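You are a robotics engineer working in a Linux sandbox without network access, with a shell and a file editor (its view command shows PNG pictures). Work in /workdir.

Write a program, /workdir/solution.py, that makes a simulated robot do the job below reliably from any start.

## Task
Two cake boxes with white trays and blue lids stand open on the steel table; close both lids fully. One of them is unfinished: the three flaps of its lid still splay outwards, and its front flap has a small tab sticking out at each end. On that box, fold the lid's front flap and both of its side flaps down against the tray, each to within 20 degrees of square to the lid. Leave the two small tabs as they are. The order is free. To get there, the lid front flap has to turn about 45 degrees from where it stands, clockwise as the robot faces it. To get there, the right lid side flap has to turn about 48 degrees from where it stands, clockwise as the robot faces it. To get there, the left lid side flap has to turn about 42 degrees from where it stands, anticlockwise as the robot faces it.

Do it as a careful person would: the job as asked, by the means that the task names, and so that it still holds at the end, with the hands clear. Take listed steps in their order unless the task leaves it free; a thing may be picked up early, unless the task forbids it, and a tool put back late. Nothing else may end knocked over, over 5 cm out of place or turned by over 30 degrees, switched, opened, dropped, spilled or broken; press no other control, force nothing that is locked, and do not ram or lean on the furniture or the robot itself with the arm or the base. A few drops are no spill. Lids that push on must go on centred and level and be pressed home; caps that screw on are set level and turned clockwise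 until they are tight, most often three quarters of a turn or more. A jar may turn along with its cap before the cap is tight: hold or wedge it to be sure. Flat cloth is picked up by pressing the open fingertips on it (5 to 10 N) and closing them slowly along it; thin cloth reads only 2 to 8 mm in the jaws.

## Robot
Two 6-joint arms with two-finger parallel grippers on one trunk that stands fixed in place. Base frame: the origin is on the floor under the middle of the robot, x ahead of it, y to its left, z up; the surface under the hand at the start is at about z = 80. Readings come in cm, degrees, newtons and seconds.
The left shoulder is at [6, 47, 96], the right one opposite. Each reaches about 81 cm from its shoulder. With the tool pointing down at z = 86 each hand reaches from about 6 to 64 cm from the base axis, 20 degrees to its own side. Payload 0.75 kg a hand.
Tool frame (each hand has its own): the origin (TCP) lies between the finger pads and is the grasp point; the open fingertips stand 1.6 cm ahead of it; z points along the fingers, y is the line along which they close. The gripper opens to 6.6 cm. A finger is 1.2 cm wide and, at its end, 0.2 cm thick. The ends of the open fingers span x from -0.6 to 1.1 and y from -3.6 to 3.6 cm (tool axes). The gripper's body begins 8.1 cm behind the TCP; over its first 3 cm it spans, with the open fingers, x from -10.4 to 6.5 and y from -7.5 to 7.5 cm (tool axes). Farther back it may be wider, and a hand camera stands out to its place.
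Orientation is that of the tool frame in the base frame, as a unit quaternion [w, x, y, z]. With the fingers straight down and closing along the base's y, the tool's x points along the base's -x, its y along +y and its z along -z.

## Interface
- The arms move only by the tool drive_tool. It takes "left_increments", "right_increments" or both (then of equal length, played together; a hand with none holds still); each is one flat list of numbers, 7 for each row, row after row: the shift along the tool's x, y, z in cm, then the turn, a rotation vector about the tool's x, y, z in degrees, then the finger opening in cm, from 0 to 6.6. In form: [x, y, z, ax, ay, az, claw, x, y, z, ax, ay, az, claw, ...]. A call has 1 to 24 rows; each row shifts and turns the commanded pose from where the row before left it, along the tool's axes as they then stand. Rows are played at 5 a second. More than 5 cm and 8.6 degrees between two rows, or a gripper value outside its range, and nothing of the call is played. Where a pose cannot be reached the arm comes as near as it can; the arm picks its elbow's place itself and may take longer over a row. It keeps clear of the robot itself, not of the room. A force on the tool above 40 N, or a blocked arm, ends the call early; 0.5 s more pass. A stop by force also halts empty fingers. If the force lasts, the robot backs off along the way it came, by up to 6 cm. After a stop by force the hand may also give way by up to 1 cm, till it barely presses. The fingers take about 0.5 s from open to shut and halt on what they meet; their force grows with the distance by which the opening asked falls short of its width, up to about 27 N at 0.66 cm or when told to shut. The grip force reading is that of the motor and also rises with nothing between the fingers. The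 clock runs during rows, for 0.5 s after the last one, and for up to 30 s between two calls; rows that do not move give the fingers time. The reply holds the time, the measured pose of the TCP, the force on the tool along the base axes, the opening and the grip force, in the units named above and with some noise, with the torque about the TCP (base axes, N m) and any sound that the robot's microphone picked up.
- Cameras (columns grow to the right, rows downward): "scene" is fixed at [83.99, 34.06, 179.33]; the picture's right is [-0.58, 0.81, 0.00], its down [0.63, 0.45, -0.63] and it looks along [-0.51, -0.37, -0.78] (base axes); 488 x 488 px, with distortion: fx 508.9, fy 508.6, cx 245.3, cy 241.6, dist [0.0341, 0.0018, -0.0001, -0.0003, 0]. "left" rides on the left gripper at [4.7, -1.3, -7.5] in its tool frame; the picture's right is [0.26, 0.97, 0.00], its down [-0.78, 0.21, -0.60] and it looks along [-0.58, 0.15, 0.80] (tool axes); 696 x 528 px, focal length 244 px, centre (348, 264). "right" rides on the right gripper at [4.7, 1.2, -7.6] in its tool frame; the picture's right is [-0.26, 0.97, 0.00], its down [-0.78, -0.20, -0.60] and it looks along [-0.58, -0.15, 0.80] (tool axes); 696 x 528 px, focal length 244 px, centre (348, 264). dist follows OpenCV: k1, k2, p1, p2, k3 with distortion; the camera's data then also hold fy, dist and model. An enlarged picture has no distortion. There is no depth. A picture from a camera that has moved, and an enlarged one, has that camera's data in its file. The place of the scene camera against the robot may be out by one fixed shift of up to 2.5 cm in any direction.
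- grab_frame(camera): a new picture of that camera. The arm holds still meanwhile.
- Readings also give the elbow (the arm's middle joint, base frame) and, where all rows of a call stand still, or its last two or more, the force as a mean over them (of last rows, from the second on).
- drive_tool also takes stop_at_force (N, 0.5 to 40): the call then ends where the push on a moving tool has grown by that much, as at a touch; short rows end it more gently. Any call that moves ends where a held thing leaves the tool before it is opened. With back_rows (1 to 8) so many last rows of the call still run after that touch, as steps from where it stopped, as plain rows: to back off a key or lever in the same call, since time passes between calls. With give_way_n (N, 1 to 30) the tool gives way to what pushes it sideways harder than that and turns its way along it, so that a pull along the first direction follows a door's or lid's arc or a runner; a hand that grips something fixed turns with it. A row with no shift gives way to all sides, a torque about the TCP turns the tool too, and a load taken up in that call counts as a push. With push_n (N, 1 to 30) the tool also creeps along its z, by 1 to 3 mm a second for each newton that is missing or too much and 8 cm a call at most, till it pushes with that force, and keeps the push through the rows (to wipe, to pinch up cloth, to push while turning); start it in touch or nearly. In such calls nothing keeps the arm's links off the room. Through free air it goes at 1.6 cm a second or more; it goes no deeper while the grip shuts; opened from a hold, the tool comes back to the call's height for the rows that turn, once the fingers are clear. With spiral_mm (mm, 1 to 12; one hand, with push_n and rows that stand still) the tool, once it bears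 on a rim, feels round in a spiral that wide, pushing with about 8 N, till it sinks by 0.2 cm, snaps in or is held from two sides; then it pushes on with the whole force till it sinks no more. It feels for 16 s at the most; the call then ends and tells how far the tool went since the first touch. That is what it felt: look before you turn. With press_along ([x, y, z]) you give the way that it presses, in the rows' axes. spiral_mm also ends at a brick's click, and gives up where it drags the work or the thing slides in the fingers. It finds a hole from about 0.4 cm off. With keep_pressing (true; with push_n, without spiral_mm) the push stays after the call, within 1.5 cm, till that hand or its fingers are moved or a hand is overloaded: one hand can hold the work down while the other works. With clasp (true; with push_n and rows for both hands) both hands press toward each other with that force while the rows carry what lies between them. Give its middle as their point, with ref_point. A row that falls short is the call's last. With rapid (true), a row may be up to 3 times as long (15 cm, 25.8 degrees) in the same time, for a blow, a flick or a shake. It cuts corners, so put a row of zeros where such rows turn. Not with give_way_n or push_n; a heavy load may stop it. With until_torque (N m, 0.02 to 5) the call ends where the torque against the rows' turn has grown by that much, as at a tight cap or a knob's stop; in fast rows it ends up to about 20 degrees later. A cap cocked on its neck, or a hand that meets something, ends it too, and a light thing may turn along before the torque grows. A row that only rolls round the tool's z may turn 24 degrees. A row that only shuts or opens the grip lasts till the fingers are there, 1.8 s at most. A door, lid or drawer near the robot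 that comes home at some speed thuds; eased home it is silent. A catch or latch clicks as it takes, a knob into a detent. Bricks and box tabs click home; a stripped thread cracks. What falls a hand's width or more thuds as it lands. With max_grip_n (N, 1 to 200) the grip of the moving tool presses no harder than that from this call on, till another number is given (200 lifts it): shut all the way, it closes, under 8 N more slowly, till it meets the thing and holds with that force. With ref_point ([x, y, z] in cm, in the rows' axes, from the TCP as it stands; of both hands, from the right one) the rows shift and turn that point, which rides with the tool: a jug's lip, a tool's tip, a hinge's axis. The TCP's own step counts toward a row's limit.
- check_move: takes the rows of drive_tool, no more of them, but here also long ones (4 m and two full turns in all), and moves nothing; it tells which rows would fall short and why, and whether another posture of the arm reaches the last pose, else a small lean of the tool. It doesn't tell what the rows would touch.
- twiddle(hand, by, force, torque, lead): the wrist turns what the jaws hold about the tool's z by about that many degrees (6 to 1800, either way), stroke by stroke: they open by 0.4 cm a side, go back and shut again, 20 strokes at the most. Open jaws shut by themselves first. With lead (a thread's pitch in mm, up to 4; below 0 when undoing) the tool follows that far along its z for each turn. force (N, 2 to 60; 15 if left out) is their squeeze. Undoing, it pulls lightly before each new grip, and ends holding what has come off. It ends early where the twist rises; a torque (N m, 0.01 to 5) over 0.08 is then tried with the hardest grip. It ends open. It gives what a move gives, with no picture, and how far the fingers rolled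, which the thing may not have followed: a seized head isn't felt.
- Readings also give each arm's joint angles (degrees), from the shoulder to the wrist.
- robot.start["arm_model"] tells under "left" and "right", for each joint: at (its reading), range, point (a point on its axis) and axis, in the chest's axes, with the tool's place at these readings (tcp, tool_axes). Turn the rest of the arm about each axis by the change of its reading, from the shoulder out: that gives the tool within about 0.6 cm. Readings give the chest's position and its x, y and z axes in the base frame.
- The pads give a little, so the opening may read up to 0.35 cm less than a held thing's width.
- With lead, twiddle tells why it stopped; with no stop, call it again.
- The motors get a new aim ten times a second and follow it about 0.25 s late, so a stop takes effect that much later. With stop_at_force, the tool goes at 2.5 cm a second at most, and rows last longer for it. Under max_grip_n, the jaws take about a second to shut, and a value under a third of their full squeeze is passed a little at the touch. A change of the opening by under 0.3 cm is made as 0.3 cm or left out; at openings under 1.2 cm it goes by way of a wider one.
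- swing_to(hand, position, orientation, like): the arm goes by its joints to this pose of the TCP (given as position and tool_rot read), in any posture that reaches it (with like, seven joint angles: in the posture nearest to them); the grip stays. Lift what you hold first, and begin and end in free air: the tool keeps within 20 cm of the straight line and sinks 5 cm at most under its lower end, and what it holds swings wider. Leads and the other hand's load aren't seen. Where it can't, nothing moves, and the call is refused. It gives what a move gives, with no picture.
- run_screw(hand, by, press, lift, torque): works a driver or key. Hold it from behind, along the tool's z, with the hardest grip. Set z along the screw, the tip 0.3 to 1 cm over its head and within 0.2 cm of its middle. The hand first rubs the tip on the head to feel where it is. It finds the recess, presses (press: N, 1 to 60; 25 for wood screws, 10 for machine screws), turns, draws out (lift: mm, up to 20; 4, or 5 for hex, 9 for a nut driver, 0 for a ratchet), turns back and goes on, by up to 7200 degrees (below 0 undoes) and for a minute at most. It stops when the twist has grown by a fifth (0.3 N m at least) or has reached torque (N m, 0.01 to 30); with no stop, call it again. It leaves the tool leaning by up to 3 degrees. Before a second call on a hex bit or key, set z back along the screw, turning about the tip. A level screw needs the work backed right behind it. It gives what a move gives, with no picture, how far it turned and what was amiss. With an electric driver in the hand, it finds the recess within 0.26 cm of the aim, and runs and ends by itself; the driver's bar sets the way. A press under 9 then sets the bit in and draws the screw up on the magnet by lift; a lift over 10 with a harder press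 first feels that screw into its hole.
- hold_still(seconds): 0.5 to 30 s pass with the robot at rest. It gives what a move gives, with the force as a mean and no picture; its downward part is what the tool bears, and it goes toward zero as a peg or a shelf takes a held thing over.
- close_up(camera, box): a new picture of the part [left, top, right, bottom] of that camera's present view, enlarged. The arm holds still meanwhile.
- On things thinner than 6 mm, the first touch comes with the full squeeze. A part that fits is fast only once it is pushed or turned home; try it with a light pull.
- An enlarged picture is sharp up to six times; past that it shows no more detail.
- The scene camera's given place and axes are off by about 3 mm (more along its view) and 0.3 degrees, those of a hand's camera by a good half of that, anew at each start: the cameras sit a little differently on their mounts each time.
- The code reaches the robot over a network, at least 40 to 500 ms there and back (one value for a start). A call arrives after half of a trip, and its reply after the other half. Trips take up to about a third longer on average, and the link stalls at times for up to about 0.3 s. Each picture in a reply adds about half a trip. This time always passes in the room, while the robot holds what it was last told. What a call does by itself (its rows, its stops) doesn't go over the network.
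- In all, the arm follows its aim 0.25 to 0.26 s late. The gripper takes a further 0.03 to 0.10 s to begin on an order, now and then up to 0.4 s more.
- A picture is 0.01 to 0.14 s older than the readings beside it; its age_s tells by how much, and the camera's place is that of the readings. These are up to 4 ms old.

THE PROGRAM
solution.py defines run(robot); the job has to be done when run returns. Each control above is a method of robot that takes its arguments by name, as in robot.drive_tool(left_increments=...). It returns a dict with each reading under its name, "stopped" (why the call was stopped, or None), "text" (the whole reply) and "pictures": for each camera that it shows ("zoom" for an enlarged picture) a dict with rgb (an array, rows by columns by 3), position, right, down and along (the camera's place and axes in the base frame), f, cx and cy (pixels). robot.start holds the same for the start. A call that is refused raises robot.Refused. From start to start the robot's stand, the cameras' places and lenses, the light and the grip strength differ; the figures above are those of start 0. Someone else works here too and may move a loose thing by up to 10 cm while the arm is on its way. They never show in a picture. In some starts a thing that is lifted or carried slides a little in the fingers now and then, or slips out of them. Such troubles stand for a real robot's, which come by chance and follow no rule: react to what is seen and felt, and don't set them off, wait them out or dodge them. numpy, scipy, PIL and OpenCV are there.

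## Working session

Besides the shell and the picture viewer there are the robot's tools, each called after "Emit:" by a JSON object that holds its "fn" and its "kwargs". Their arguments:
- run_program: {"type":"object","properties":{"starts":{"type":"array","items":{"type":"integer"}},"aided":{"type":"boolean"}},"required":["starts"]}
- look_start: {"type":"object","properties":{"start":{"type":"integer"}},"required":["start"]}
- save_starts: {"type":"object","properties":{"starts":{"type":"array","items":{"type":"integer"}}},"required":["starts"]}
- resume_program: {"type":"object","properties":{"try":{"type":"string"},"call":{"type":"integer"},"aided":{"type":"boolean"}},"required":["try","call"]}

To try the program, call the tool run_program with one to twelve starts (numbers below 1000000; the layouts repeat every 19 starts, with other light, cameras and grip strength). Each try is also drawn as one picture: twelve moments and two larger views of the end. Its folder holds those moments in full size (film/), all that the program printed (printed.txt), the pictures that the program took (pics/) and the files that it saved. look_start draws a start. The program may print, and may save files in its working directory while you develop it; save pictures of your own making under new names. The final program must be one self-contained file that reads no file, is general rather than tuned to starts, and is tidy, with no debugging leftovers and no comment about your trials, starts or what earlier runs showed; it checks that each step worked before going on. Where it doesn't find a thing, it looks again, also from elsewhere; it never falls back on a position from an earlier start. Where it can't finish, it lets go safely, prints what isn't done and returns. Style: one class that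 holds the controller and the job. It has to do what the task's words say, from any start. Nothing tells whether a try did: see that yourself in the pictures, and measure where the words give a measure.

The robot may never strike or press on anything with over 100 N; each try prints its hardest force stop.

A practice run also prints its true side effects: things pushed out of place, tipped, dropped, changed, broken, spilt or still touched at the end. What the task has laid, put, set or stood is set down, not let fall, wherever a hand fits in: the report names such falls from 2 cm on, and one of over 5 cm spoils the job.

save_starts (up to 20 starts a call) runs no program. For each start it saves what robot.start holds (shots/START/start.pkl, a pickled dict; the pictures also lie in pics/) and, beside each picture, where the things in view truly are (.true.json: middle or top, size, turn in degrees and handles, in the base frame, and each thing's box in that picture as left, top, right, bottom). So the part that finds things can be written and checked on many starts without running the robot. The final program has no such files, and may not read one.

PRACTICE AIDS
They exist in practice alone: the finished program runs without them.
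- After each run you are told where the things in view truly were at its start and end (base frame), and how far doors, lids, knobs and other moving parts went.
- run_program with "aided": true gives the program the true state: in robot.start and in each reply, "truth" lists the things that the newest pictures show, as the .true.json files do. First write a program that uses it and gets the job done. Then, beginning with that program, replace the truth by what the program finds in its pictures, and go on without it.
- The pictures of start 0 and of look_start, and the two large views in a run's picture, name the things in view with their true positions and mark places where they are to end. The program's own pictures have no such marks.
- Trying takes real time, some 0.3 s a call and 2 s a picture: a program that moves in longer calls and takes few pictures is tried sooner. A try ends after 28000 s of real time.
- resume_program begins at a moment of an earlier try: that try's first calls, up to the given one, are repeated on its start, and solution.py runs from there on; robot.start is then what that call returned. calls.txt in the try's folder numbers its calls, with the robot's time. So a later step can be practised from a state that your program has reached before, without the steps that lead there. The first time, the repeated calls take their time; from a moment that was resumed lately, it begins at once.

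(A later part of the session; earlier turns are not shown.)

Emit:
{"fn": "run_program", "kwargs": {"starts": [311,1427,2583,4096,7319,12044,25871,48213,90555,137002,402718,777131], "aided": false}}

```text
start 311: the program ran to its end; ended at 258 s after 116 calls; force stops 0; side effects: none; picture: runs/017_start311/film.png
truly, at the start (base frame, cm): box lid middle [38.0, 24.0, 97.5], turned to 59.6 degrees (shut 0.0, open 110.0); lid middle [53.6, -8.0, 93.8], turned to 53.1 degrees (shut 90.0, open 0.0); lid front flap middle [42.2, -8.0, 99.1], turned to 45.0 degrees (shut 90.0, open 0.0); right lid side flap middle [52.2, -20.7, 92.0], turned to 42.0 degrees (shut 90.0, open 0.0); left lid side flap middle [52.1, 4.4, 91.8], turned to 48.0 degrees (shut 90.0, open 0.0); left lid tab middle [42.1, 5.1, 99.1], turned to 0.0 degrees (shut 90.0, open 0.0); right lid tab middle [42.1, -21.1, 99.1], turned to 0.0 degrees (shut 90.0, open 0.0); front wall flap middle [42.2, -8.0, 83.9], turned to 90.0 degrees (shut 90.0, open 0.0); cake box middle [36.0, 24.0, 84.0], turned -90.0 degrees; front right tab middle [45.6, -17.7, 83.9], turned to 90.0 degrees (shut 90.0, open 0.0); front left tab middle [45.6, 1.7, 83.9], turned to 90.0 degrees (shut 90.0, open 0.0); right wall flap middle [52.0, -17.8, 83.9], turned to 90.0 degrees (shut 90.0, open 0.0); left wall flap middle [52.0, 1.8, 83.9], turned to 90.0 degrees (shut 90.0, open 0.0); half folded box middle [52.0, -8.0, 80.0], turned -90.0 degrees; front right tab middle [53.3, 16.7, 80.0], turned to 0.0 degrees (shut 90.0, open 0.0); front right tab middle [53.4, 17.8, 80.1], turned to 0.0 degrees (shut 90.0, open 0.0)
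truly, at the end (base frame, cm): box lid middle [33.7, 24.0, 86.1], turned to -0.0 degrees (shut 0.0, open 110.0); lid middle [51.6, -8.3, 87.9], turned to 89.9 degrees (shut 90.0, open 0.0); lid front flap middle [41.2, -8.3, 84.4], turned to 83.4 degrees (shut 90.0, open 0.0); right lid side flap middle [51.6, -18.3, 84.5], turned to 91.9 degrees (shut 90.0, open 0.0); left lid side flap middle [51.5, 1.8, 84.5], turned to 88.8 degrees (shut 90.0, open 0.0); left lid tab middle [41.2, 4.7, 84.4], turned to 0.1 degrees (shut 90.0, open 0.0); right lid tab middle [41.3, -21.4, 84.4], turned to 0.1 degrees (shut 90.0, open 0.0); cake box middle [36.0, 24.0, 84.0], turned -90.0 degrees; left wall flap middle [51.8, 1.5, 83.9], turned to 90.0 degrees (shut 90.0, open 0.0); right wall flap middle [51.8, -18.1, 83.9], turned to 90.0 degrees (shut 90.0, open 0.0); front right tab middle [53.3, 16.7, 80.0], turned to 0.0 degrees (shut 90.0, open 0.0); front right tab middle [53.4, 17.8, 80.1], turned to 0.0 degrees (shut 90.0, open 0.0); front wall flap middle [53.4, 30.9, 80.1], turned to 0.0 degrees (shut 90.0, open 0.0); back wall flap middle [61.5, -8.3, 84.0], turned to 90.5 degrees (shut 90.0, open 0.0)
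truly, parts that move: box lid turns from 0 (shut) to 110 (open) degrees: 59.6 at the start, -0 to 59.6 on the way, -0 at the end; lid turns from 90 (shut) to 0 (open) degrees: 53.1 at the start, 53.1 to 89.9 on the way, 89.9 at the end; lid front flap turns from 90 (shut) to 0 (open) degrees: 45 at the start, 45 to 83.4 on the way, 83.4 at the end; right lid side flap turns from 90 (shut) to 0 (open) degrees: 42 at the start, 42 to 91.9 on the way, 91.9 at the end; left lid side flap turns from 90 (shut) to 0 (open) degrees: 48 at the start, 48 to 88.8 on the way, 88.8 at the end; left lid tab turns from 90 (shut) to 0 (open) degrees: 0 at the start, 0 to 0.1 on the way, 0.1 at the end; right lid tab turns from 90 (shut) to 0 (open) degrees: 0 at the start, 0 to 0.1 on the way, 0.1 at the end; front wall flap turns from 90 (shut) to 0 (open) degrees: 90 at the start, 0 to 90 on the way, 0 at the end
Both lids are shut and the flaps are folded.

start 1427: the program ran to its end; ended at 226 s after 113 calls; force stops 0; side effects: none; picture: runs/017_start1427/film.png
truly, at the start (base frame, cm): box lid middle [38.0, 29.0, 97.5], turned to 59.6 degrees (shut 0.0, open 110.0); lid middle [53.6, -3.0, 93.8], turned to 53.1 degrees (shut 90.0, open 0.0); lid front flap middle [42.2, -3.0, 99.1], turned to 45.0 degrees (shut 90.0, open 0.0); right lid side flap middle [52.2, -15.7, 92.0], turned to 42.0 degrees (shut 90.0, open 0.0); left lid side flap middle [52.1, 9.4, 91.8], turned to 48.0 degrees (shut 90.0, open 0.0); right lid tab middle [42.1, -16.1, 99.1], turned to 0.0 degrees (shut 90.0, open 0.0); left lid tab middle [42.1, 10.1, 99.1], turned to 0.0 degrees (shut 90.0, open 0.0); front wall flap middle [42.2, -3.0, 83.9], turned to 90.0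 degrees (shut 90.0, open 0.0); front right tab middle [45.6, -12.7, 83.9], turned to 90.0 degrees (shut 90.0, open 0.0); front left tab middle [45.6, 6.7, 83.9], turned to 90.0 degrees (shut 90.0, open 0.0); cake box middle [36.0, 29.0, 84.0], turned -90.0 degrees; right wall flap middle [52.0, -12.8, 83.9], turned to 90.0 degrees (shut 90.0, open 0.0); left wall flap middle [52.0, 6.8, 83.9], turned to 90.0 degrees (shut 90.0, open 0.0); half folded box middle [52.0, -3.0, 80.0], turned -90.0 degrees; front right tab middle [53.3, 21.7, 80.0], turned to 0.0 degrees (shut 90.0, open 0.0); front right tab middle [53.4, 22.8, 80.1], turned to 0.0 degrees (shut 90.0, open 0.0)
truly, at the end (base frame, cm): box lid middle [33.7, 29.0, 86.1], turned to -0.0 degrees (shut 0.0, open 110.0); lid middle [51.8, -3.1, 87.9], turned to 89.5 degrees (shut 90.0, open 0.0); lid front flap middle [41.5, -3.1, 84.4], turned to 83.5 degrees (shut 90.0, open 0.0); right lid side flap middle [51.8, -13.1, 84.5], turned to 91.3 degrees (shut 90.0, open 0.0); left lid side flap middle [51.8, 7.1, 84.5], turned to 88.9 degrees (shut 90.0, open 0.0); left lid tab middle [41.5, 10.0, 84.4], turned to 0.1 degrees (shut 90.0, open 0.0); right lid tab middle [41.4, -16.1, 84.4], turned to 0.1 degrees (shut 90.0, open 0.0); cake box middle [36.0, 29.0, 84.0], turned -90.0 degrees; right wall flap middle [52.0, -12.9, 83.9], turned to 90.0 degrees (shut 90.0, open 0.0); left wall flap middle [52.1, 6.7, 83.9], turned to 90.0 degrees (shut 90.0, open 0.0); front right tab middle [53.3, 21.7, 80.0], turned to 0.0 degrees (shut 90.0, open 0.0); front right tab middle [53.4, 22.8, 80.1], turned to 0.0 degrees (shut 90.0, open 0.0); front wall flap middle [53.4, 35.9, 80.1], turned to 0.0 degrees (shut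 90.0, open 0.0); back wall flap middle [61.8, -3.1, 84.0], turned to 90.9 degrees (shut 90.0, open 0.0)
truly, parts that move: box lid turns from 0 (shut) to 110 (open) degrees: 59.6 at the start, -0 to 59.6 on the way, -0 at the end; lid turns from 90 (shut) to 0 (open) degrees: 53.1 at the start, 53.1 to 89.7 on the way, 89.5 at the end; lid front flap turns from 90 (shut) to 0 (open) degrees: 45 at the start, 45 to 83.5 on the way, 83.5 at the end; right lid side flap turns from 90 (shut) to 0 (open) degrees: 42 at the start, 42 to 91.3 on the way, 91.3 at the end; left lid side flap turns from 90 (shut) to 0 (open) degrees: 48 at the start, 48 to 88.9 on the way, 88.9 at the end; right lid tab turns from 90 (shut) to 0 (open) degrees: 0 at the start, 0 to 0.1 on the way, 0.1 at the end; left lid tab turns from 90 (shut) to 0 (open) degrees: 0 at the start, 0 to 0.1 on the way, 0.1 at the end; front wall flap turns from 90 (shut) to 0 (open) degrees: 90 at the start, 0 to 90 on the way, 0 at the end
Both lids are shut and the flaps are folded.

start 2583: the program ran to its end; ended at 239 s after 115 calls; force stops 0; side effects: none; picture: runs/017_start2583/film.png
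truly, at the start (base frame, cm): box lid middle [38.0, 29.0, 97.5], turned to 59.6 degrees (shut 0.0, open 110.0); lid middle [53.6, -3.0, 93.8], turned to 53.1 degrees (shut 90.0, open 0.0); lid front flap middle [42.2, -3.0, 99.1], turned to 45.0 degrees (shut 90.0, open 0.0); right lid side flap middle [52.2, -15.7, 92.0], turned to 42.0 degrees (shut 90.0, open 0.0); left lid side flap middle [52.1, 9.4, 91.8], turned to 48.0 degrees (shut 90.0, open 0.0); left lid tab middle [42.1, 10.1, 99.1], turned to 0.0 degrees (shut 90.0, open 0.0); right lid tab middle [42.1, -16.1, 99.1], turned to 0.0 degrees (shut 90.0, open 0.0); front wall flap middle [42.2, -3.0, 83.9], turned to 90.0 degrees (shut 90.0, open 0.0); front left tab middle [45.6, 6.7, 83.9], turned to 90.0 degrees (shut 90.0, open 0.0); front right tab middle [45.6, -12.7, 83.9], turned to 90.0 degrees (shut 90.0, open 0.0); cake box middle [36.0, 29.0, 84.0], turned -90.0 degrees; left wall flap middle [52.0, 6.8, 83.9], turned to 90.0 degrees (shut 90.0, open 0.0); right wall flap middle [52.0, -12.8, 83.9], turned to 90.0 degrees (shut 90.0, open 0.0); half folded box middle [52.0, -3.0, 80.0], turned -90.0 degrees; front right tab middle [53.3, 21.7, 80.0], turned to 0.0 degrees (shut 90.0, open 0.0); front right tab middle [53.4, 22.8, 80.1], turned to 0.0 degrees (shut 90.0, open 0.0)
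truly, at the end (base frame, cm): box lid middle [33.7, 29.0, 86.1], turned to -0.0 degrees (shut 0.0, open 110.0); lid middle [51.8, -3.0, 87.9], turned to 89.8 degrees (shut 90.0, open 0.0); lid front flap middle [41.8, -2.9, 84.4], turned to 89.4 degrees (shut 90.0, open 0.0); right lid side flap middle [51.7, -13.0, 84.5], turned to 92.0 degrees (shut 90.0, open 0.0); left lid side flap middle [51.9, 7.0, 84.5], turned to 92.0 degrees (shut 90.0, open 0.0); left lid tab middle [42.0, 10.2, 84.4], turned to 0.1 degrees (shut 90.0, open 0.0); right lid tab middle [41.7, -15.9, 84.4], turned to 0.1 degrees (shut 90.0, open 0.0); cake box middle [36.0, 29.0, 84.0], turned -90.0 degrees; left wall flap middle [52.1, 6.8, 83.9], turned to 90.0 degrees (shut 90.0, open 0.0); front wall flap middle [42.3, -2.9, 83.9], turned to 90.3 degrees (shut 90.0, open 0.0); right wall flap middle [51.9, -12.8, 83.9], turned to 90.0 degrees (shut 90.0, open 0.0); front right tab middle [53.3, 21.7, 80.0], turned to 0.0 degrees (shut 90.0, open 0.0); front right tab middle [53.4, 22.8, 80.1], turned to 0.0 degrees (shut 90.0, open 0.0); front wall flap middle [53.4, 35.9, 80.1], turned to 0.0 degrees (shut 90.0, open 0.0); back wall flap middle [61.8, -3.1, 84.0], turned to 90.6 degrees (shut 90.0, open 0.0)
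truly, parts that move: box lid turns from 0 (shut) to 110 (open) degrees: 59.6 at the start, -0 to 59.6 on the way, -0 at the end; lid turns from 90 (shut) to 0 (open) degrees: 53.1 at the start, 53.1 to 89.8 on the way, 89.8 at the end; lid front flap turns from 90 (shut) to 0 (open) degrees: 45 at the start, 45 to 89.4 on the way, 89.4 at the end; right lid side flap turns from 90 (shut) to 0 (open) degrees: 42 at the start, 42 to 92 on the way, 92 at the end; left lid side flap turns from 90 (shut) to 0 (open) degrees: 48 at the start, 48 to 92 on the way, 92 at the end; left lid tab turns from 90 (shut) to 0 (open) degrees: 0 at the start, 0 to 0.1 on the way, 0.1 at the end; right lid tab turns from 90 (shut) to 0 (open) degrees: 0 at the start, 0 to 0.1 on the way, 0.1 at the end; front wall flap turns from 90 (shut) to 0 (open) degrees: 90 at the start, 0 to 90 on the way, 0 at the end
Both lids are shut and the flaps are folded.

start 4096: the program ran to its end; ended at 217 s after 112 calls; force stops 0; side effects: none; picture: runs/017_start4096/film.png
truly, at the start (base frame, cm): box lid middle [38.0, 29.0, 97.5], turned to 59.6 degrees (shut 0.0, open 110.0); lid middle [53.6, -3.0, 93.8], turned to 53.1 degrees (shut 90.0, open 0.0); lid front flap middle [42.2, -3.0, 99.1], turned to 45.0 degrees (shut 90.0, open 0.0); right lid side flap middle [52.2, -15.7, 92.0], turned to 42.0 degrees (shut 90.0, open 0.0); left lid side flap middle [52.1, 9.4, 91.8], turned to 48.0 degrees (shut 90.0, open 0.0); left lid tab middle [42.1, 10.1, 99.1], turned to 0.0 degrees (shut 90.0, open 0.0); right lid tab middle [42.1, -16.1, 99.1], turned to 0.0 degrees (shut 90.0, open 0.0); front wall flap middle [42.2, -3.0, 83.9], turned to 90.0 degrees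 (shut 90.0, open 0.0); cake box middle [36.0, 29.0, 84.0], turned -90.0 degrees; front right tab middle [45.6, -12.7, 83.9], turned to 90.0 degrees (shut 90.0, open 0.0); left wall flap middle [52.0, 6.8, 83.9], turned to 90.0 degrees (shut 90.0, open 0.0); right wall flap middle [52.0, -12.8, 83.9], turned to 90.0 degrees (shut 90.0, open 0.0); front right tab middle [53.3, 21.7, 80.0], turned to 0.0 degrees (shut 90.0, open 0.0); front right tab middle [53.4, 22.8, 80.1], turned to 0.0 degrees (shut 90.0, open 0.0); half folded box middle [52.0, -3.0, 80.0], turned -90.0 degrees
truly, at the end (base frame, cm): box lid middle [33.7, 29.0, 86.1], turned to -0.0 degrees (shut 0.0, open 110.0); lid middle [51.7, -3.0, 87.9], turned to 89.7 degrees (shut 90.0, open 0.0); lid front flap middle [41.6, -3.0, 84.4], turned to 87.8 degrees (shut 90.0, open 0.0); right lid side flap middle [51.7, -13.0, 84.5], turned to 91.6 degrees (shut 90.0, open 0.0); left lid side flap middle [51.7, 7.5, 84.5], turned to 84.6 degrees (shut 90.0, open 0.0); right lid tab middle [41.6, -16.0, 84.4], turned to 0.1 degrees (shut 90.0, open 0.0); left lid tab middle [41.6, 10.1, 84.4], turned to 0.1 degrees (shut 90.0, open 0.0); cake box middle [36.0, 29.0, 84.0], turned -90.0 degrees; right wall flap middle [51.9, -12.8, 83.9], turned to 90.0 degrees (shut 90.0, open 0.0); left wall flap middle [51.9, 6.8, 83.9], turned to 90.0 degrees (shut 90.0, open 0.0); front right tab middle [53.3, 21.7, 80.0], turned to 0.0 degrees (shut 90.0, open 0.0); front right tab middle [53.4, 22.8, 80.1], turned to 0.0 degrees (shut 90.0, open 0.0); front wall flap middle [53.4, 35.9, 80.1], turned to 0.0 degrees (shut 90.0, open 0.0); back wall flap middle [61.7, -3.0, 84.0], turned to 90.6 degrees (shut 90.0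, open 0.0)
truly, parts that move: box lid turns from 0 (shut) to 110 (open) degrees: 59.6 at the start, -0 to 59.6 on the way, -0 at the end; lid turns from 90 (shut) to 0 (open) degrees: 53.1 at the start, 53.1 to 89.8 on the way, 89.7 at the end; lid front flap turns from 90 (shut) to 0 (open) degrees: 45 at the start, 45 to 87.8 on the way, 87.8 at the end; right lid side flap turns from 90 (shut) to 0 (open) degrees: 42 at the start, 42 to 91.6 on the way, 91.6 at the end; left lid side flap turns from 90 (shut) to 0 (open) degrees: 48 at the start, 48 to 84.6 on the way, 84.6 at the end; left lid tab turns from 90 (shut) to 0 (open) degrees: 0 at the start, 0 to 0.1 on the way, 0.1 at the end; right lid tab turns from 90 (shut) to 0 (open) degrees: 0 at the start, 0 to 0.1 on the way, 0.1 at the end; front wall flap turns from 90 (shut) to 0 (open) degrees: 90 at the start, 0 to 90 on the way, 0 at the end
Both lids are shut and the flaps are folded.

start 7319: the program ran to its end; ended at 251 s after 114 calls; force stops 0; side effects: none; picture: runs/017_start7319/film.png
truly, at the start (base frame, cm): box lid middle [38.0, 24.0, 97.5], turned to 59.6 degrees (shut 0.0, open 110.0); lid middle [53.6, -8.0, 93.8], turned to 53.1 degrees (shut 90.0, open 0.0); lid front flap middle [42.2, -8.0, 99.1], turned to 45.0 degrees (shut 90.0, open 0.0); right lid side flap middle [52.2, -20.7, 92.0], turned to 42.0 degrees (shut 90.0, open 0.0); left lid side flap middle [52.1, 4.4, 91.8], turned to 48.0 degrees (shut 90.0, open 0.0); left lid tab middle [42.1, 5.1, 99.1], turned to 0.0 degrees (shut 90.0, open 0.0); right lid tab middle [42.1, -21.1, 99.1], turned to 0.0 degrees (shut 90.0, open 0.0); front wall flap middle [42.2, -8.0, 83.9],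 turned to 90.0 degrees (shut 90.0, open 0.0); cake box middle [36.0, 24.0, 84.0], turned -90.0 degrees; front right tab middle [45.6, -17.7, 83.9], turned to 90.0 degrees (shut 90.0, open 0.0); right wall flap middle [52.0, -17.8, 83.9], turned to 90.0 degrees (shut 90.0, open 0.0); left wall flap middle [52.0, 1.8, 83.9], turned to 90.0 degrees (shut 90.0, open 0.0); half folded box middle [52.0, -8.0, 80.0], turned -90.0 degrees; front right tab middle [53.3, 16.7, 80.0], turned to 0.0 degrees (shut 90.0, open 0.0); front right tab middle [53.4, 17.8, 80.1], turned to 0.0 degrees (shut 90.0, open 0.0); back wall flap middle [61.7, -8.0, 84.0], turned to 90.9 degrees (shut 90.0, open 0.0)
truly, at the end (base frame, cm): box lid middle [33.7, 24.0, 86.1], turned to -0.0 degrees (shut 0.0, open 110.0); lid middle [51.7, -8.1, 87.9], turned to 90.1 degrees (shut 90.0, open 0.0); lid front flap middle [41.4, -8.1, 84.4], turned to 83.9 degrees (shut 90.0, open 0.0); right lid side flap middle [51.7, -18.1, 84.5], turned to 91.1 degrees (shut 90.0, open 0.0); left lid side flap middle [51.7, 2.1, 84.5], turned to 88.1 degrees (shut 90.0, open 0.0); left lid tab middle [41.4, 5.0, 84.4], turned to 0.1 degrees (shut 90.0, open 0.0); right lid tab middle [41.4, -21.1, 84.4], turned to 0.1 degrees (shut 90.0, open 0.0); cake box middle [36.0, 24.0, 84.0], turned -90.0 degrees; left wall flap middle [51.9, 1.7, 83.9], turned to 90.0 degrees (shut 90.0, open 0.0); right wall flap middle [51.9, -17.9, 83.9], turned to 90.0 degrees (shut 90.0, open 0.0); front right tab middle [53.3, 16.7, 80.0], turned to 0.0 degrees (shut 90.0, open 0.0); front right tab middle [53.4, 17.8, 80.1], turned to 0.0 degrees (shut 90.0, open 0.0); front wall flap middle [53.4, 30.9, 80.1], turned to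 0.0 degrees (shut 90.0, open 0.0); back wall flap middle [61.7, -8.1, 84.0], turned to 90.3 degrees (shut 90.0, open 0.0)
truly, parts that move: box lid turns from 0 (shut) to 110 (open) degrees: 59.6 at the start, -0 to 59.6 on the way, -0 at the end; lid turns from 90 (shut) to 0 (open) degrees: 53.1 at the start, 53.1 to 90.1 on the way, 90.1 at the end; lid front flap turns from 90 (shut) to 0 (open) degrees: 45 at the start, 45 to 83.9 on the way, 83.9 at the end; right lid side flap turns from 90 (shut) to 0 (open) degrees: 42 at the start, 42 to 91.1 on the way, 91.1 at the end; left lid side flap turns from 90 (shut) to 0 (open) degrees: 48 at the start, 48 to 88.1 on the way, 88.1 at the end; left lid tab turns from 90 (shut) to 0 (open) degrees: 0 at the start, 0 to 0.1 on the way, 0.1 at the end; right lid tab turns from 90 (shut) to 0 (open) degrees: 0 at the start, 0 to 0.1 on the way, 0.1 at the end; front wall flap turns from 90 (shut) to 0 (open) degrees: 90 at the start, 0 to 90 on the way, 0 at the end
Both lids are shut and the flaps are folded.

start 12044: the program ran to its end; ended at 229 s after 114 calls; force stops 0; side effects: none; picture: runs/017_start12044/film.png
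truly, at the start (base frame, cm): box lid middle [38.0, 29.0, 97.5], turned to 59.6 degrees (shut 0.0, open 110.0); lid middle [53.6, -3.0, 93.8], turned to 53.1 degrees (shut 90.0, open 0.0); lid front flap middle [42.2, -3.0, 99.1], turned to 45.0 degrees (shut 90.0, open 0.0); right lid side flap middle [52.2, -15.7, 92.0], turned to 42.0 degrees (shut 90.0, open 0.0); left lid side flap middle [52.1, 9.4, 91.8], turned to 48.0 degrees (shut 90.0, open 0.0); left lid tab middle [42.1, 10.1, 99.1], turned to 0.0 degrees (shut 90.0, open 0.0); right lid tab middle [42.1, -16.1, 99.1], turned to 0.0 degrees (shut 90.0, open 0.0); cake box middle [36.0, 29.0, 84.0], turned -90.0 degrees; front wall flap middle [42.2, -3.0, 83.9], turned to 90.0 degrees (shut 90.0, open 0.0); front right tab middle [45.6, -12.7, 83.9], turned to 90.0 degrees (shut 90.0, open 0.0); left wall flap middle [52.0, 6.8, 83.9], turned to 90.0 degrees (shut 90.0, open 0.0); right wall flap middle [52.0, -12.8, 83.9], turned to 90.0 degrees (shut 90.0, open 0.0); front right tab middle [53.3, 21.7, 80.0], turned to 0.0 degrees (shut 90.0, open 0.0); front right tab middle [53.4, 22.8, 80.1], turned to 0.0 degrees (shut 90.0, open 0.0); half folded box middle [52.0, -3.0, 80.0], turned -90.0 degrees; front wall flap middle [53.4, 35.9, 80.1], turned to 0.0 degrees (shut 90.0, open 0.0)
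truly, at the end (base frame, cm): box lid middle [33.7, 29.0, 86.1], turned to -0.0 degrees (shut 0.0, open 110.0); lid middle [51.7, -2.7, 87.9], turned to 89.5 degrees (shut 90.0, open 0.0); lid front flap middle [41.7, -2.7, 84.4], turned to 87.9 degrees (shut 90.0, open 0.0); right lid side flap middle [51.7, -12.8, 84.5], turned to 90.1 degrees (shut 90.0, open 0.0); left lid side flap middle [51.7, 7.5, 84.5], turned to 88.4 degrees (shut 90.0, open 0.0); left lid tab middle [41.7, 10.3, 84.4], turned to 0.1 degrees (shut 90.0, open 0.0); right lid tab middle [41.7, -15.8, 84.4], turned to 0.1 degrees (shut 90.0, open 0.0); cake box middle [36.0, 29.0, 84.0], turned -90.0 degrees; left wall flap middle [52.0, 7.1, 83.9], turned to 90.0 degrees (shut 90.0, open 0.0); right wall flap middle [52.0, -12.5, 83.9], turned to 90.0 degrees (shut 90.0, open 0.0); front right tab middle [53.3, 21.7, 80.0], turned to 0.0 degrees (shut 90.0, open 0.0); front right tab middle [53.4, 22.8, 80.1], turned to 0.0 degrees (shut 90.0, open 0.0); front wall flap middle [53.4, 35.9, 80.1], turned to 0.0 degrees (shut 90.0, open 0.0); back wall flap middle [61.7, -2.7, 84.0], turned to 90.8 degrees (shut 90.0, open 0.0)
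truly, parts that move: box lid turns from 0 (shut) to 110 (open) degrees: 59.6 at the start, -0 to 59.6 on the way, -0 at the end; lid turns from 90 (shut) to 0 (open) degrees: 53.1 at the start, 53.1 to 89.6 on the way, 89.5 at the end; lid front flap turns from 90 (shut) to 0 (open) degrees: 45 at the start, 45 to 87.9 on the way, 87.9 at the end; right lid side flap turns from 90 (shut) to 0 (open) degrees: 42 at the start, 42 to 90.1 on the way, 90.1 at the end; left lid side flap turns from 90 (shut) to 0 (open) degrees: 48 at the start, 48 to 88.4 on the way, 88.4 at the end; left lid tab turns from 90 (shut) to 0 (open) degrees: 0 at the start, 0 to 0.1 on the way, 0.1 at the end; right lid tab turns from 90 (shut) to 0 (open) degrees: 0 at the start, 0 to 0.1 on the way, 0.1 at the end; front wall flap turns from 90 (shut) to 0 (open) degrees: 90 at the start, 90 to 90 on the way, 90 at the end
Both lids are shut and the flaps are folded.

start 25871: the program ran to its end; ended at 266 s after 112 calls; force stops 0; side effects: none; picture: runs/017_start25871/film.png
truly, at the start (base frame, cm): box lid middle [38.0, 24.0, 97.5], turned to 59.6 degrees (shut 0.0, open 110.0); lid middle [53.6, -8.0, 93.8], turned to 53.1 degrees (shut 90.0, open 0.0); lid front flap middle [42.2, -8.0, 99.1], turned to 45.0 degrees (shut 90.0, open 0.0); right lid side flap middle [52.2, -20.7, 92.0], turned to 42.0 degrees (shut 90.0, open 0.0); left lid side flap middle [52.1, 4.4, 91.8], turned to 48.0 degrees (shut 90.0, open 0.0); right lid tab middle [42.1, -21.1, 99.1], turned to 0.0 degrees (shut 90.0, open 0.0); left lid tab middle [42.1, 5.1, 99.1], turned to 0.0 degrees (shut 90.0, open 0.0); front right tab middle [45.6, -17.7, 83.9], turned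 to 90.0 degrees (shut 90.0, open 0.0); front wall flap middle [42.2, -8.0, 83.9], turned to 90.0 degrees (shut 90.0, open 0.0); cake box middle [36.0, 24.0, 84.0], turned -90.0 degrees; front left tab middle [45.6, 1.7, 83.9], turned to 90.0 degrees (shut 90.0, open 0.0); half folded box middle [52.0, -8.0, 80.0], turned -90.0 degrees; left wall flap middle [52.0, 1.8, 83.9], turned to 90.0 degrees (shut 90.0, open 0.0); back wall flap middle [61.7, -8.0, 84.0], turned to 90.9 degrees (shut 90.0, open 0.0); front right tab middle [53.3, 16.7, 80.0], turned to 0.0 degrees (shut 90.0, open 0.0); front right tab middle [53.4, 17.8, 80.1], turned to 0.0 degrees (shut 90.0, open 0.0)
truly, at the end (base frame, cm): box lid middle [33.7, 24.0, 86.1], turned to -0.0 degrees (shut 0.0, open 110.0); lid middle [51.9, -8.2, 87.9], turned to 90.0 degrees (shut 90.0, open 0.0); lid front flap middle [41.9, -8.2, 84.4], turned to 89.2 degrees (shut 90.0, open 0.0); right lid side flap middle [51.9, -18.2, 84.5], turned to 91.3 degrees (shut 90.0, open 0.0); left lid side flap middle [51.8, 1.9, 84.5], turned to 89.5 degrees (shut 90.0, open 0.0); left lid tab middle [41.8, 4.8, 84.4], turned to 0.1 degrees (shut 90.0, open 0.0); right lid tab middle [42.0, -21.3, 84.4], turned to 0.1 degrees (shut 90.0, open 0.0); cake box middle [36.0, 24.0, 84.0], turned -90.0 degrees; left wall flap middle [52.0, 1.6, 83.9], turned to 90.0 degrees (shut 90.0, open 0.0); front wall flap middle [42.3, -8.2, 83.9], turned to 90.5 degrees (shut 90.0, open 0.0); right wall flap middle [52.1, -18.0, 83.9], turned to 90.0 degrees (shut 90.0, open 0.0); front right tab middle [53.3, 16.7, 80.0], turned to 0.0 degrees (shut 90.0, open 0.0); front right tab middle [53.4, 17.8, 80.1], turned to 0.0 degrees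 (shut 90.0, open 0.0); front wall flap middle [53.4, 30.9, 80.1], turned to 0.0 degrees (shut 90.0, open 0.0); back wall flap middle [61.8, -8.1, 84.0], turned to 90.4 degrees (shut 90.0, open 0.0)
truly, parts that move: box lid turns from 0 (shut) to 110 (open) degrees: 59.6 at the start, -0 to 59.6 on the way, -0 at the end; lid turns from 90 (shut) to 0 (open) degrees: 53.1 at the start, 53.1 to 90 on the way, 90 at the end; lid front flap turns from 90 (shut) to 0 (open) degrees: 45 at the start, 45 to 89.2 on the way, 89.2 at the end; right lid side flap turns from 90 (shut) to 0 (open) degrees: 42 at the start, 42 to 91.3 on the way, 91.3 at the end; left lid side flap turns from 90 (shut) to 0 (open) degrees: 48 at the start, 48 to 89.5 on the way, 89.5 at the end; right lid tab turns from 90 (shut) to 0 (open) degrees: 0 at the start, 0 to 0.1 on the way, 0.1 at the end; left lid tab turns from 90 (shut) to 0 (open) degrees: 0 at the start, 0 to 0.1 on the way, 0.1 at the end; front right tab turns from 90 (shut) to 0 (open) degrees: 90 at the start, 90 to 90 on the way, 90 at the end
Both lids are shut and the flaps are folded.

start 48213: the program ran to its end; ended at 268 s after 136 calls; force stops 0; side effects: none; picture: runs/017_start48213/film.png
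truly, at the start (base frame, cm): box lid middle [38.0, 24.0, 97.5], turned to 59.6 degrees (shut 0.0, open 110.0); lid middle [53.6, -8.0, 93.8], turned to 53.1 degrees (shut 90.0, open 0.0); lid front flap middle [42.2, -8.0, 99.1], turned to 45.0 degrees (shut 90.0, open 0.0); right lid side flap middle [52.2, -20.7, 92.0], turned to 42.0 degrees (shut 90.0, open 0.0); left lid side flap middle [52.1, 4.4, 91.8], turned to 48.0 degrees (shut 90.0, open 0.0); left lid tab middle [42.1, 5.1, 99.1], turned to 0.0 degrees (shut 90.0, open 0.0); right lid tab middle [42.1, -21.1, 99.1], turned to 0.0 degrees (shut 90.0, open 0.0); front wall flap middle [42.2, -8.0, 83.9], turned to 90.0 degrees (shut 90.0, open 0.0); cake box middle [36.0, 24.0, 84.0], turned -90.0 degrees; front right tab middle [45.6, -17.7, 83.9], turned to 90.0 degrees (shut 90.0, open 0.0); right wall flap middle [52.0, -17.8, 83.9], turned to 90.0 degrees (shut 90.0, open 0.0); left wall flap middle [52.0, 1.8, 83.9], turned to 90.0 degrees (shut 90.0, open 0.0); half folded box middle [52.0, -8.0, 80.0], turned -90.0 degrees; front right tab middle [53.3, 16.7, 80.0], turned to 0.0 degrees (shut 90.0, open 0.0); front right tab middle [53.4, 17.8, 80.1], turned to 0.0 degrees (shut 90.0, open 0.0); front right tab middle [53.4, 18.6, 80.1], turned to 0.0 degrees (shut 90.0, open 0.0)
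truly, at the end (base frame, cm): box lid middle [33.7, 24.0, 86.1], turned to -0.0 degrees (shut 0.0, open 110.0); lid middle [52.2, -8.2, 87.9], turned to 89.9 degrees (shut 90.0, open 0.0); lid front flap middle [41.9, -8.3, 84.4], turned to 85.0 degrees (shut 90.0, open 0.0); right lid side flap middle [52.2, -18.2, 84.5], turned to 92.0 degrees (shut 90.0, open 0.0); left lid side flap middle [52.0, 2.1, 84.5], turned to 85.9 degrees (shut 90.0, open 0.0); right lid tab middle [42.1, -21.4, 84.4], turned to 0.1 degrees (shut 90.0, open 0.0); left lid tab middle [41.8, 4.8, 84.4], turned to 0.1 degrees (shut 90.0, open 0.0); cake box middle [36.0, 24.0, 84.0], turned -90.0 degrees; right wall flap middle [52.5, -18.0, 83.9], turned to 90.0 degrees (shut 90.0, open 0.0); front right tab middle [53.3, 16.7, 80.0], turned to 0.0 degrees (shut 90.0, open 0.0); front right tab middle [53.4, 17.8, 80.1], turned to 0.0 degrees (shut 90.0, open 0.0); front right tab middle [53.4, 18.6, 80.1], turned to 0.0 degrees (shut 90.0, open 0.0); front wall flap middle [53.4, 30.9, 80.1], turned to 0.0 degrees (shut 90.0, open 0.0); back wall flap middle [62.1, -8.1, 84.0], turned to 90.5 degrees (shut 90.0, open 0.0)
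truly, parts that move: box lid turns from 0 (shut) to 110 (open) degrees: 59.6 at the start, -0 to 59.6 on the way, -0 at the end; lid turns from 90 (shut) to 0 (open) degrees: 53.1 at the start, 53.1 to 89.9 on the way, 89.9 at the end; lid front flap turns from 90 (shut) to 0 (open) degrees: 45 at the start, 45 to 85 on the way, 85 at the end; right lid side flap turns from 90 (shut) to 0 (open) degrees: 42 at the start, 42 to 92 on the way, 92 at the end; left lid side flap turns from 90 (shut) to 0 (open) degrees: 48 at the start, 48 to 85.9 on the way, 85.9 at the end; left lid tab turns from 90 (shut) to 0 (open) degrees: 0 at the start, 0 to 0.1 on the way, 0.1 at the end; right lid tab turns from 90 (shut) to 0 (open) degrees: 0 at the start, 0 to 0.1 on the way, 0.1 at the end; front wall flap turns from 90 (shut) to 0 (open) degrees: 90 at the start, 0 to 90 on the way, 0 at the end
Both lids are shut and the flaps are folded.

start 90555: the program ran to its end; ended at 234 s after 115 calls; force stops 0; side effects: none; picture: runs/017_start90555/film.png
truly, at the start (base frame, cm): box lid middle [38.0, 24.0, 97.5], turned to 59.6 degrees (shut 0.0, open 110.0); lid middle [53.6, -8.0, 93.8], turned to 53.1 degrees (shut 90.0, open 0.0); lid front flap middle [42.2, -8.0, 99.1], turned to 45.0 degrees (shut 90.0, open 0.0); right lid side flap middle [52.2, -20.7, 92.0], turned to 42.0 degrees (shut 90.0, open 0.0); left lid side flap middle [52.1, 4.4, 91.8], turned to 48.0 degrees (shut 90.0, open 0.0); left lid tab middle [42.1, 5.1, 99.1], turned to 0.0 degrees (shut 90.0, open 0.0); right lid tab middle [42.1, -21.1, 99.1], turned to 0.0 degrees (shut 90.0, open 0.0); front left tab middle [45.6, 1.7, 83.9], turned to 90.0 degrees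 (shut 90.0, open 0.0); front wall flap middle [42.2, -8.0, 83.9], turned to 90.0 degrees (shut 90.0, open 0.0); cake box middle [36.0, 24.0, 84.0], turned -90.0 degrees; front right tab middle [45.6, -17.7, 83.9], turned to 90.0 degrees (shut 90.0, open 0.0); left wall flap middle [52.0, 1.8, 83.9], turned to 90.0 degrees (shut 90.0, open 0.0); right wall flap middle [52.0, -17.8, 83.9], turned to 90.0 degrees (shut 90.0, open 0.0); front right tab middle [53.3, 16.7, 80.0], turned to 0.0 degrees (shut 90.0, open 0.0); front right tab middle [53.4, 17.8, 80.1], turned to 0.0 degrees (shut 90.0, open 0.0); half folded box middle [52.0, -8.0, 80.0], turned -90.0 degrees
truly, at the end (base frame, cm): box lid middle [33.7, 24.0, 86.1], turned to -0.0 degrees (shut 0.0, open 110.0); lid middle [51.8, -8.1, 87.9], turned to 90.0 degrees (shut 90.0, open 0.0); lid front flap middle [41.7, -8.1, 84.4], turned to 86.2 degrees (shut 90.0, open 0.0); right lid side flap middle [51.8, -18.1, 84.5], turned to 91.4 degrees (shut 90.0, open 0.0); left lid side flap middle [51.8, 2.2, 84.5], turned to 86.7 degrees (shut 90.0, open 0.0); left lid tab middle [41.7, 5.0, 84.4], turned to 0.1 degrees (shut 90.0, open 0.0); right lid tab middle [41.7, -21.1, 84.4], turned to 0.1 degrees (shut 90.0, open 0.0); cake box middle [36.0, 24.0, 84.0], turned -90.0 degrees; left wall flap middle [52.1, 1.7, 83.9], turned to 90.0 degrees (shut 90.0, open 0.0); right wall flap middle [52.0, -17.9, 83.9], turned to 90.0 degrees (shut 90.0, open 0.0); front right tab middle [53.3, 16.7, 80.0], turned to 0.0 degrees (shut 90.0, open 0.0); front right tab middle [53.4, 17.8, 80.1], turned to 0.0 degrees (shut 90.0, open 0.0); front wall flap middle [53.4, 30.9, 80.1], turned to 0.0 degrees (shut 90.0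, open 0.0); back wall flap middle [61.8, -8.1, 84.0], turned to 90.4 degrees (shut 90.0, open 0.0)
truly, parts that move: box lid turns from 0 (shut) to 110 (open) degrees: 59.6 at the start, -0 to 59.6 on the way, -0 at the end; lid turns from 90 (shut) to 0 (open) degrees: 53.1 at the start, 53.1 to 90 on the way, 90 at the end; lid front flap turns from 90 (shut) to 0 (open) degrees: 45 at the start, 45 to 86.2 on the way, 86.2 at the end; right lid side flap turns from 90 (shut) to 0 (open) degrees: 42 at the start, 42 to 91.4 on the way, 91.4 at the end; left lid side flap turns from 90 (shut) to 0 (open) degrees: 48 at the start, 48 to 86.7 on the way, 86.7 at the end; left lid tab turns from 90 (shut) to 0 (open) degrees: 0 at the start, 0 to 0.1 on the way, 0.1 at the end; right lid tab turns from 90 (shut) to 0 (open) degrees: 0 at the start, 0 to 0.1 on the way, 0.1 at the end; front left tab turns from 90 (shut) to 0 (open) degrees: 90 at the start, 90 to 90 on the way, 90 at the end
Both lids are shut and the flaps are folded.

start 137002: the program ran to its end; ended at 215 s after 111 calls; force stops 0; side effects: none; picture: runs/017_start137002/film.png
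truly, at the start (base frame, cm): box lid middle [38.0, 24.0, 97.5], turned to 59.6 degrees (shut 0.0, open 110.0); lid middle [53.6, -8.0, 93.8], turned to 53.1 degrees (shut 90.0, open 0.0); lid front flap middle [42.2, -8.0, 99.1], turned to 45.0 degrees (shut 90.0, open 0.0); right lid side flap middle [52.2, -20.7, 92.0], turned to 42.0 degrees (shut 90.0, open 0.0); left lid side flap middle [52.1, 4.4, 91.8], turned to 48.0 degrees (shut 90.0, open 0.0); left lid tab middle [42.1, 5.1, 99.1], turned to 0.0 degrees (shut 90.0, open 0.0); right lid tab middle [42.1, -21.1, 99.1], turned to 0.0 degrees (shut 90.0, open 0.0); front wall flap middle [42.2, -8.0, 83.9], turned to 90.0 degrees (shut 90.0, open 0.0); cake box middle [36.0, 24.0, 84.0], turned -90.0 degrees; front right tab middle [45.6, -17.7, 83.9], turned to 90.0 degrees (shut 90.0, open 0.0); right wall flap middle [52.0, -17.8, 83.9], turned to 90.0 degrees (shut 90.0, open 0.0); left wall flap middle [52.0, 1.8, 83.9], turned to 90.0 degrees (shut 90.0, open 0.0); half folded box middle [52.0, -8.0, 80.0], turned -90.0 degrees; front right tab middle [53.3, 16.7, 80.0], turned to 0.0 degrees (shut 90.0, open 0.0); front right tab middle [53.4, 17.8, 80.1], turned to 0.0 degrees (shut 90.0, open 0.0)
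truly, at the end (base frame, cm): box lid middle [33.7, 24.0, 86.1], turned to -0.0 degrees (shut 0.0, open 110.0); lid middle [51.6, -8.2, 87.9], turned to 90.3 degrees (shut 90.0, open 0.0); lid front flap middle [41.3, -8.2, 84.4], turned to 83.5 degrees (shut 90.0, open 0.0); right lid side flap middle [51.6, -18.2, 84.5], turned to 91.9 degrees (shut 90.0, open 0.0); left lid side flap middle [51.6, 2.1, 84.5], turned to 86.6 degrees (shut 90.0, open 0.0); right lid tab middle [41.3, -21.3, 84.4], turned to 0.1 degrees (shut 90.0, open 0.0); left lid tab middle [41.3, 4.9, 84.4], turned to 0.1 degrees (shut 90.0, open 0.0); cake box middle [36.0, 24.0, 84.0], turned -90.0 degrees; right wall flap middle [51.8, -18.0, 83.9], turned to 90.0 degrees (shut 90.0, open 0.0); front right tab middle [53.3, 16.7, 80.0], turned to 0.0 degrees (shut 90.0, open 0.0); front right tab middle [53.4, 17.8, 80.1], turned to 0.0 degrees (shut 90.0, open 0.0); front wall flap middle [53.4, 30.9, 80.1], turned to 0.0 degrees (shut 90.0, open 0.0); back wall flap middle [61.6, -8.2, 84.0], turned to 90.1 degrees (shut 90.0, open 0.0)
truly, parts that move: box lid turns from 0 (shut) to 110 (open) degrees: 59.6 at the start, -0 to 59.6 on the way, -0 at the end; lid turns from 90 (shut) to 0 (open) degrees: 53.1 at the start, 53.1 to 90.3 on the way, 90.3 at the end; lid front flap turns from 90 (shut) to 0 (open) degrees: 45 at the start, 45 to 83.5 on the way, 83.5 at the end; right lid side flap turns from 90 (shut) to 0 (open) degrees: 42 at the start, 42 to 91.9 on the way, 91.9 at the end; left lid side flap turns from 90 (shut) to 0 (open) degrees: 48 at the start, 48 to 86.6 on the way, 86.6 at the end; left lid tab turns from 90 (shut) to 0 (open) degrees: 0 at the start, 0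 to 0.1 on the way, 0.1 at the end; right lid tab turns from 90 (shut) to 0 (open) degrees: 0 at the start, 0 to 0.1 on the way, 0.1 at the end; front wall flap turns from 90 (shut) to 0 (open) degrees: 90 at the start, 0 to 90.1 on the way, 0 at the end
Both lids are shut and the flaps are folded.

start 402718: the program ran to its end; ended at 237 s after 115 calls; force stops 0; side effects: none; picture: runs/017_start402718/film.png
truly, at the start (base frame, cm): box lid middle [38.0, 29.0, 97.5], turned to 59.6 degrees (shut 0.0, open 110.0); lid middle [53.6, -3.0, 93.8], turned to 53.1 degrees (shut 90.0, open 0.0); lid front flap middle [42.2, -3.0, 99.1], turned to 45.0 degrees (shut 90.0, open 0.0); right lid side flap middle [52.2, -15.7, 92.0], turned to 42.0 degrees (shut 90.0, open 0.0); left lid side flap middle [52.1, 9.4, 91.8], turned to 48.0 degrees (shut 90.0, open 0.0); left lid tab middle [42.1, 10.1, 99.1], turned to 0.0 degrees (shut 90.0, open 0.0); right lid tab middle [42.1, -16.1, 99.1], turned to 0.0 degrees (shut 90.0, open 0.0); cake box middle [36.0, 29.0, 84.0], turned -90.0 degrees; front wall flap middle [42.2, -3.0, 83.9], turned to 90.0 degrees (shut 90.0, open 0.0); front right tab middle [45.6, -12.7, 83.9], turned to 90.0 degrees (shut 90.0, open 0.0); left wall flap middle [52.0, 6.8, 83.9], turned to 90.0 degrees (shut 90.0, open 0.0); right wall flap middle [52.0, -12.8, 83.9], turned to 90.0 degrees (shut 90.0, open 0.0); front right tab middle [53.3, 21.7, 80.0], turned to 0.0 degrees (shut 90.0, open 0.0); front right tab middle [53.4, 22.8, 80.1], turned to 0.0 degrees (shut 90.0, open 0.0); half folded box middle [52.0, -3.0, 80.0], turned -90.0 degrees; front wall flap middle [53.4, 35.9, 80.1], turned to 0.0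 degrees (shut 90.0, open 0.0)
truly, at the end (base frame, cm): box lid middle [33.7, 29.0, 86.1], turned to -0.0 degrees (shut 0.0, open 110.0); lid middle [51.5, -3.1, 87.9], turned to 89.5 degrees (shut 90.0, open 0.0); lid front flap middle [41.6, -3.1, 84.4], turned to 90.1 degrees (shut 90.0, open 0.0); right lid side flap middle [51.6, -13.4, 84.5], turned to 86.6 degrees (shut 90.0, open 0.0); left lid side flap middle [51.5, 7.0, 84.5], turned to 91.5 degrees (shut 90.0, open 0.0); right lid tab middle [41.7, -16.2, 84.4], turned to 0.0 degrees (shut 90.0, open 0.0); left lid tab middle [41.5, 9.9, 84.4], turned to 0.1 degrees (shut 90.0, open 0.0); cake box middle [36.0, 29.0, 84.0], turned -90.0 degrees; front wall flap middle [42.0, -3.1, 83.9], turned to 90.0 degrees (shut 90.0, open 0.0); left wall flap middle [51.7, 6.7, 83.9], turned to 90.0 degrees (shut 90.0, open 0.0); right wall flap middle [51.9, -12.9, 83.9], turned to 90.0 degrees (shut 90.0, open 0.0); front right tab middle [53.3, 21.7, 80.0], turned to 0.0 degrees (shut 90.0, open 0.0); front right tab middle [53.4, 22.8, 80.1], turned to 0.0 degrees (shut 90.0, open 0.0); front wall flap middle [53.4, 35.9, 80.1], turned to 0.0 degrees (shut 90.0, open 0.0); back wall flap middle [61.6, -3.0, 84.0], turned to 90.9 degrees (shut 90.0, open 0.0)
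truly, parts that move: box lid turns from 0 (shut) to 110 (open) degrees: 59.6 at the start, -0 to 59.6 on the way, -0 at the end; lid turns from 90 (shut) to 0 (open) degrees: 53.1 at the start, 53.1 to 89.7 on the way, 89.5 at the end; lid front flap turns from 90 (shut) to 0 (open) degrees: 45 at the start, 45 to 90.1 on the way, 90.1 at the end; right lid side flap turns from 90 (shut) to 0 (open) degrees: 42 at the start, 42 to 86.6 on the way, 86.6 at the end; left lid side flap turns from 90 (shut) to 0 (open) degrees: 48 at the start, 48 to 91.5 on the way, 91.5 at the end; left lid tab turns from 90 (shut) to 0 (open) degrees: 0 at the start, 0 to 0.1 on the way, 0.1 at the end; right lid tab turns from 90 (shut) to 0 (open) degrees: 0 at the start, 0 to 0.1 on the way, 0 at the end; front wall flap turns from 90 (shut) to 0 (open) degrees: 90 at the start, 90 to 90 on the way, 90 at the end
Both lids are shut and the flaps are folded.

start 777131: the program ran to its end; ended at 253 s after 113 calls; force stops 0; side effects: none; picture: runs/017_start777131/film.png
truly, at the start (base frame, cm): box lid middle [38.0, 24.0, 97.5], turned to 59.6 degrees (shut 0.0, open 110.0); lid middle [53.6, -8.0, 93.8], turned to 53.1 degrees (shut 90.0, open 0.0); lid front flap middle [42.2, -8.0, 99.1], turned to 45.0 degrees (shut 90.0, open 0.0); right lid side flap middle [52.2, -20.7, 92.0], turned to 42.0 degrees (shut 90.0, open 0.0); left lid side flap middle [52.1, 4.4, 91.8], turned to 48.0 degrees (shut 90.0, open 0.0); left lid tab middle [42.1, 5.1, 99.1], turned to 0.0 degrees (shut 90.0, open 0.0); right lid tab middle [42.1, -21.1, 99.1], turned to 0.0 degrees (shut 90.0, open 0.0); front wall flap middle [42.2, -8.0, 83.9], turned to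 90.0 degrees (shut 90.0, open 0.0); cake box middle [36.0, 24.0, 84.0], turned -90.0 degrees; front right tab middle [45.6, -17.7, 83.9], turned to 90.0 degrees (shut 90.0, open 0.0); right wall flap middle [52.0, -17.8, 83.9], turned to 90.0 degrees (shut 90.0, open 0.0); left wall flap middle [52.0, 1.8, 83.9], turned to 90.0 degrees (shut 90.0, open 0.0); half folded box middle [52.0, -8.0, 80.0], turned -90.0 degrees; front right tab middle [53.3, 16.7, 80.0], turned to 0.0 degrees (shut 90.0, open 0.0); front right tab middle [53.4, 17.8, 80.1], turned to 0.0 degrees (shut 90.0, open 0.0)
truly, at the end (base frame, cm): box lid middle [33.7, 24.0, 86.1], turned to -0.0 degrees (shut 0.0, open 110.0); lid middle [51.7, -8.3, 87.9], turned to 89.9 degrees (shut 90.0, open 0.0); lid front flap middle [41.8, -8.3, 84.4], turned to 89.4 degrees (shut 90.0, open 0.0); right lid side flap middle [51.7, -18.3, 84.5], turned to 92.0 degrees (shut 90.0, open 0.0); left lid side flap middle [51.7, 1.8, 84.5], turned to 89.0 degrees (shut 90.0, open 0.0); right lid tab middle [41.7, -21.4, 84.4], turned to 0.1 degrees (shut 90.0, open 0.0); left lid tab middle [41.8, 4.8, 84.4], turned to 0.1 degrees (shut 90.0, open 0.0); cake box middle [36.0, 24.0, 84.0], turned -90.0 degrees; right wall flap middle [51.9, -18.1, 83.9], turned to 90.0 degrees (shut 90.0, open 0.0); front wall flap middle [42.2, -8.3, 83.9], turned to 90.5 degrees (shut 90.0, open 0.0); left wall flap middle [52.0, 1.5, 83.9], turned to 90.0 degrees (shut 90.0, open 0.0); front right tab middle [53.3, 16.7, 80.0], turned to 0.0 degrees (shut 90.0, open 0.0); front right tab middle [53.4, 17.8, 80.1], turned to 0.0 degrees (shut 90.0, open 0.0); front right tab middle [53.4, 18.6, 80.1], turned to 0.0 degrees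 (shut 90.0, open 0.0); front wall flap middle [53.4, 30.9, 80.1], turned to 0.0 degrees (shut 90.0, open 0.0); back wall flap middle [61.7, -8.3, 84.0], turned to 90.4 degrees (shut 90.0, open 0.0)
truly, parts that move: box lid turns from 0 (shut) to 110 (open) degrees: 59.6 at the start, -0 to 59.6 on the way, -0 at the end; lid turns from 90 (shut) to 0 (open) degrees: 53.1 at the start, 53.1 to 89.9 on the way, 89.9 at the end; lid front flap turns from 90 (shut) to 0 (open) degrees: 45 at the start, 45 to 89.4 on the way, 89.4 at the end; right lid side flap turns from 90 (shut) to 0 (open) degrees: 42 at the start, 42 to 92 on the way, 92 at the end; left lid side flap turns from 90 (shut) to 0 (open) degrees: 48 at the start, 48 to 89 on the way, 89 at the end; left lid tab turns from 90 (shut) to 0 (open) degrees: 0 at the start, 0 to 0.1 on the way, 0.1 at the end; right lid tab turns from 90 (shut) to 0 (open) degrees: 0 at the start, 0 to 0.1 on the way, 0.1 at the end; front wall flap turns from 90 (shut) to 0 (open) degrees: 90 at the start, 0 to 90 on the way, 0 at the end
Both lids are shut and the flaps are folded.
```

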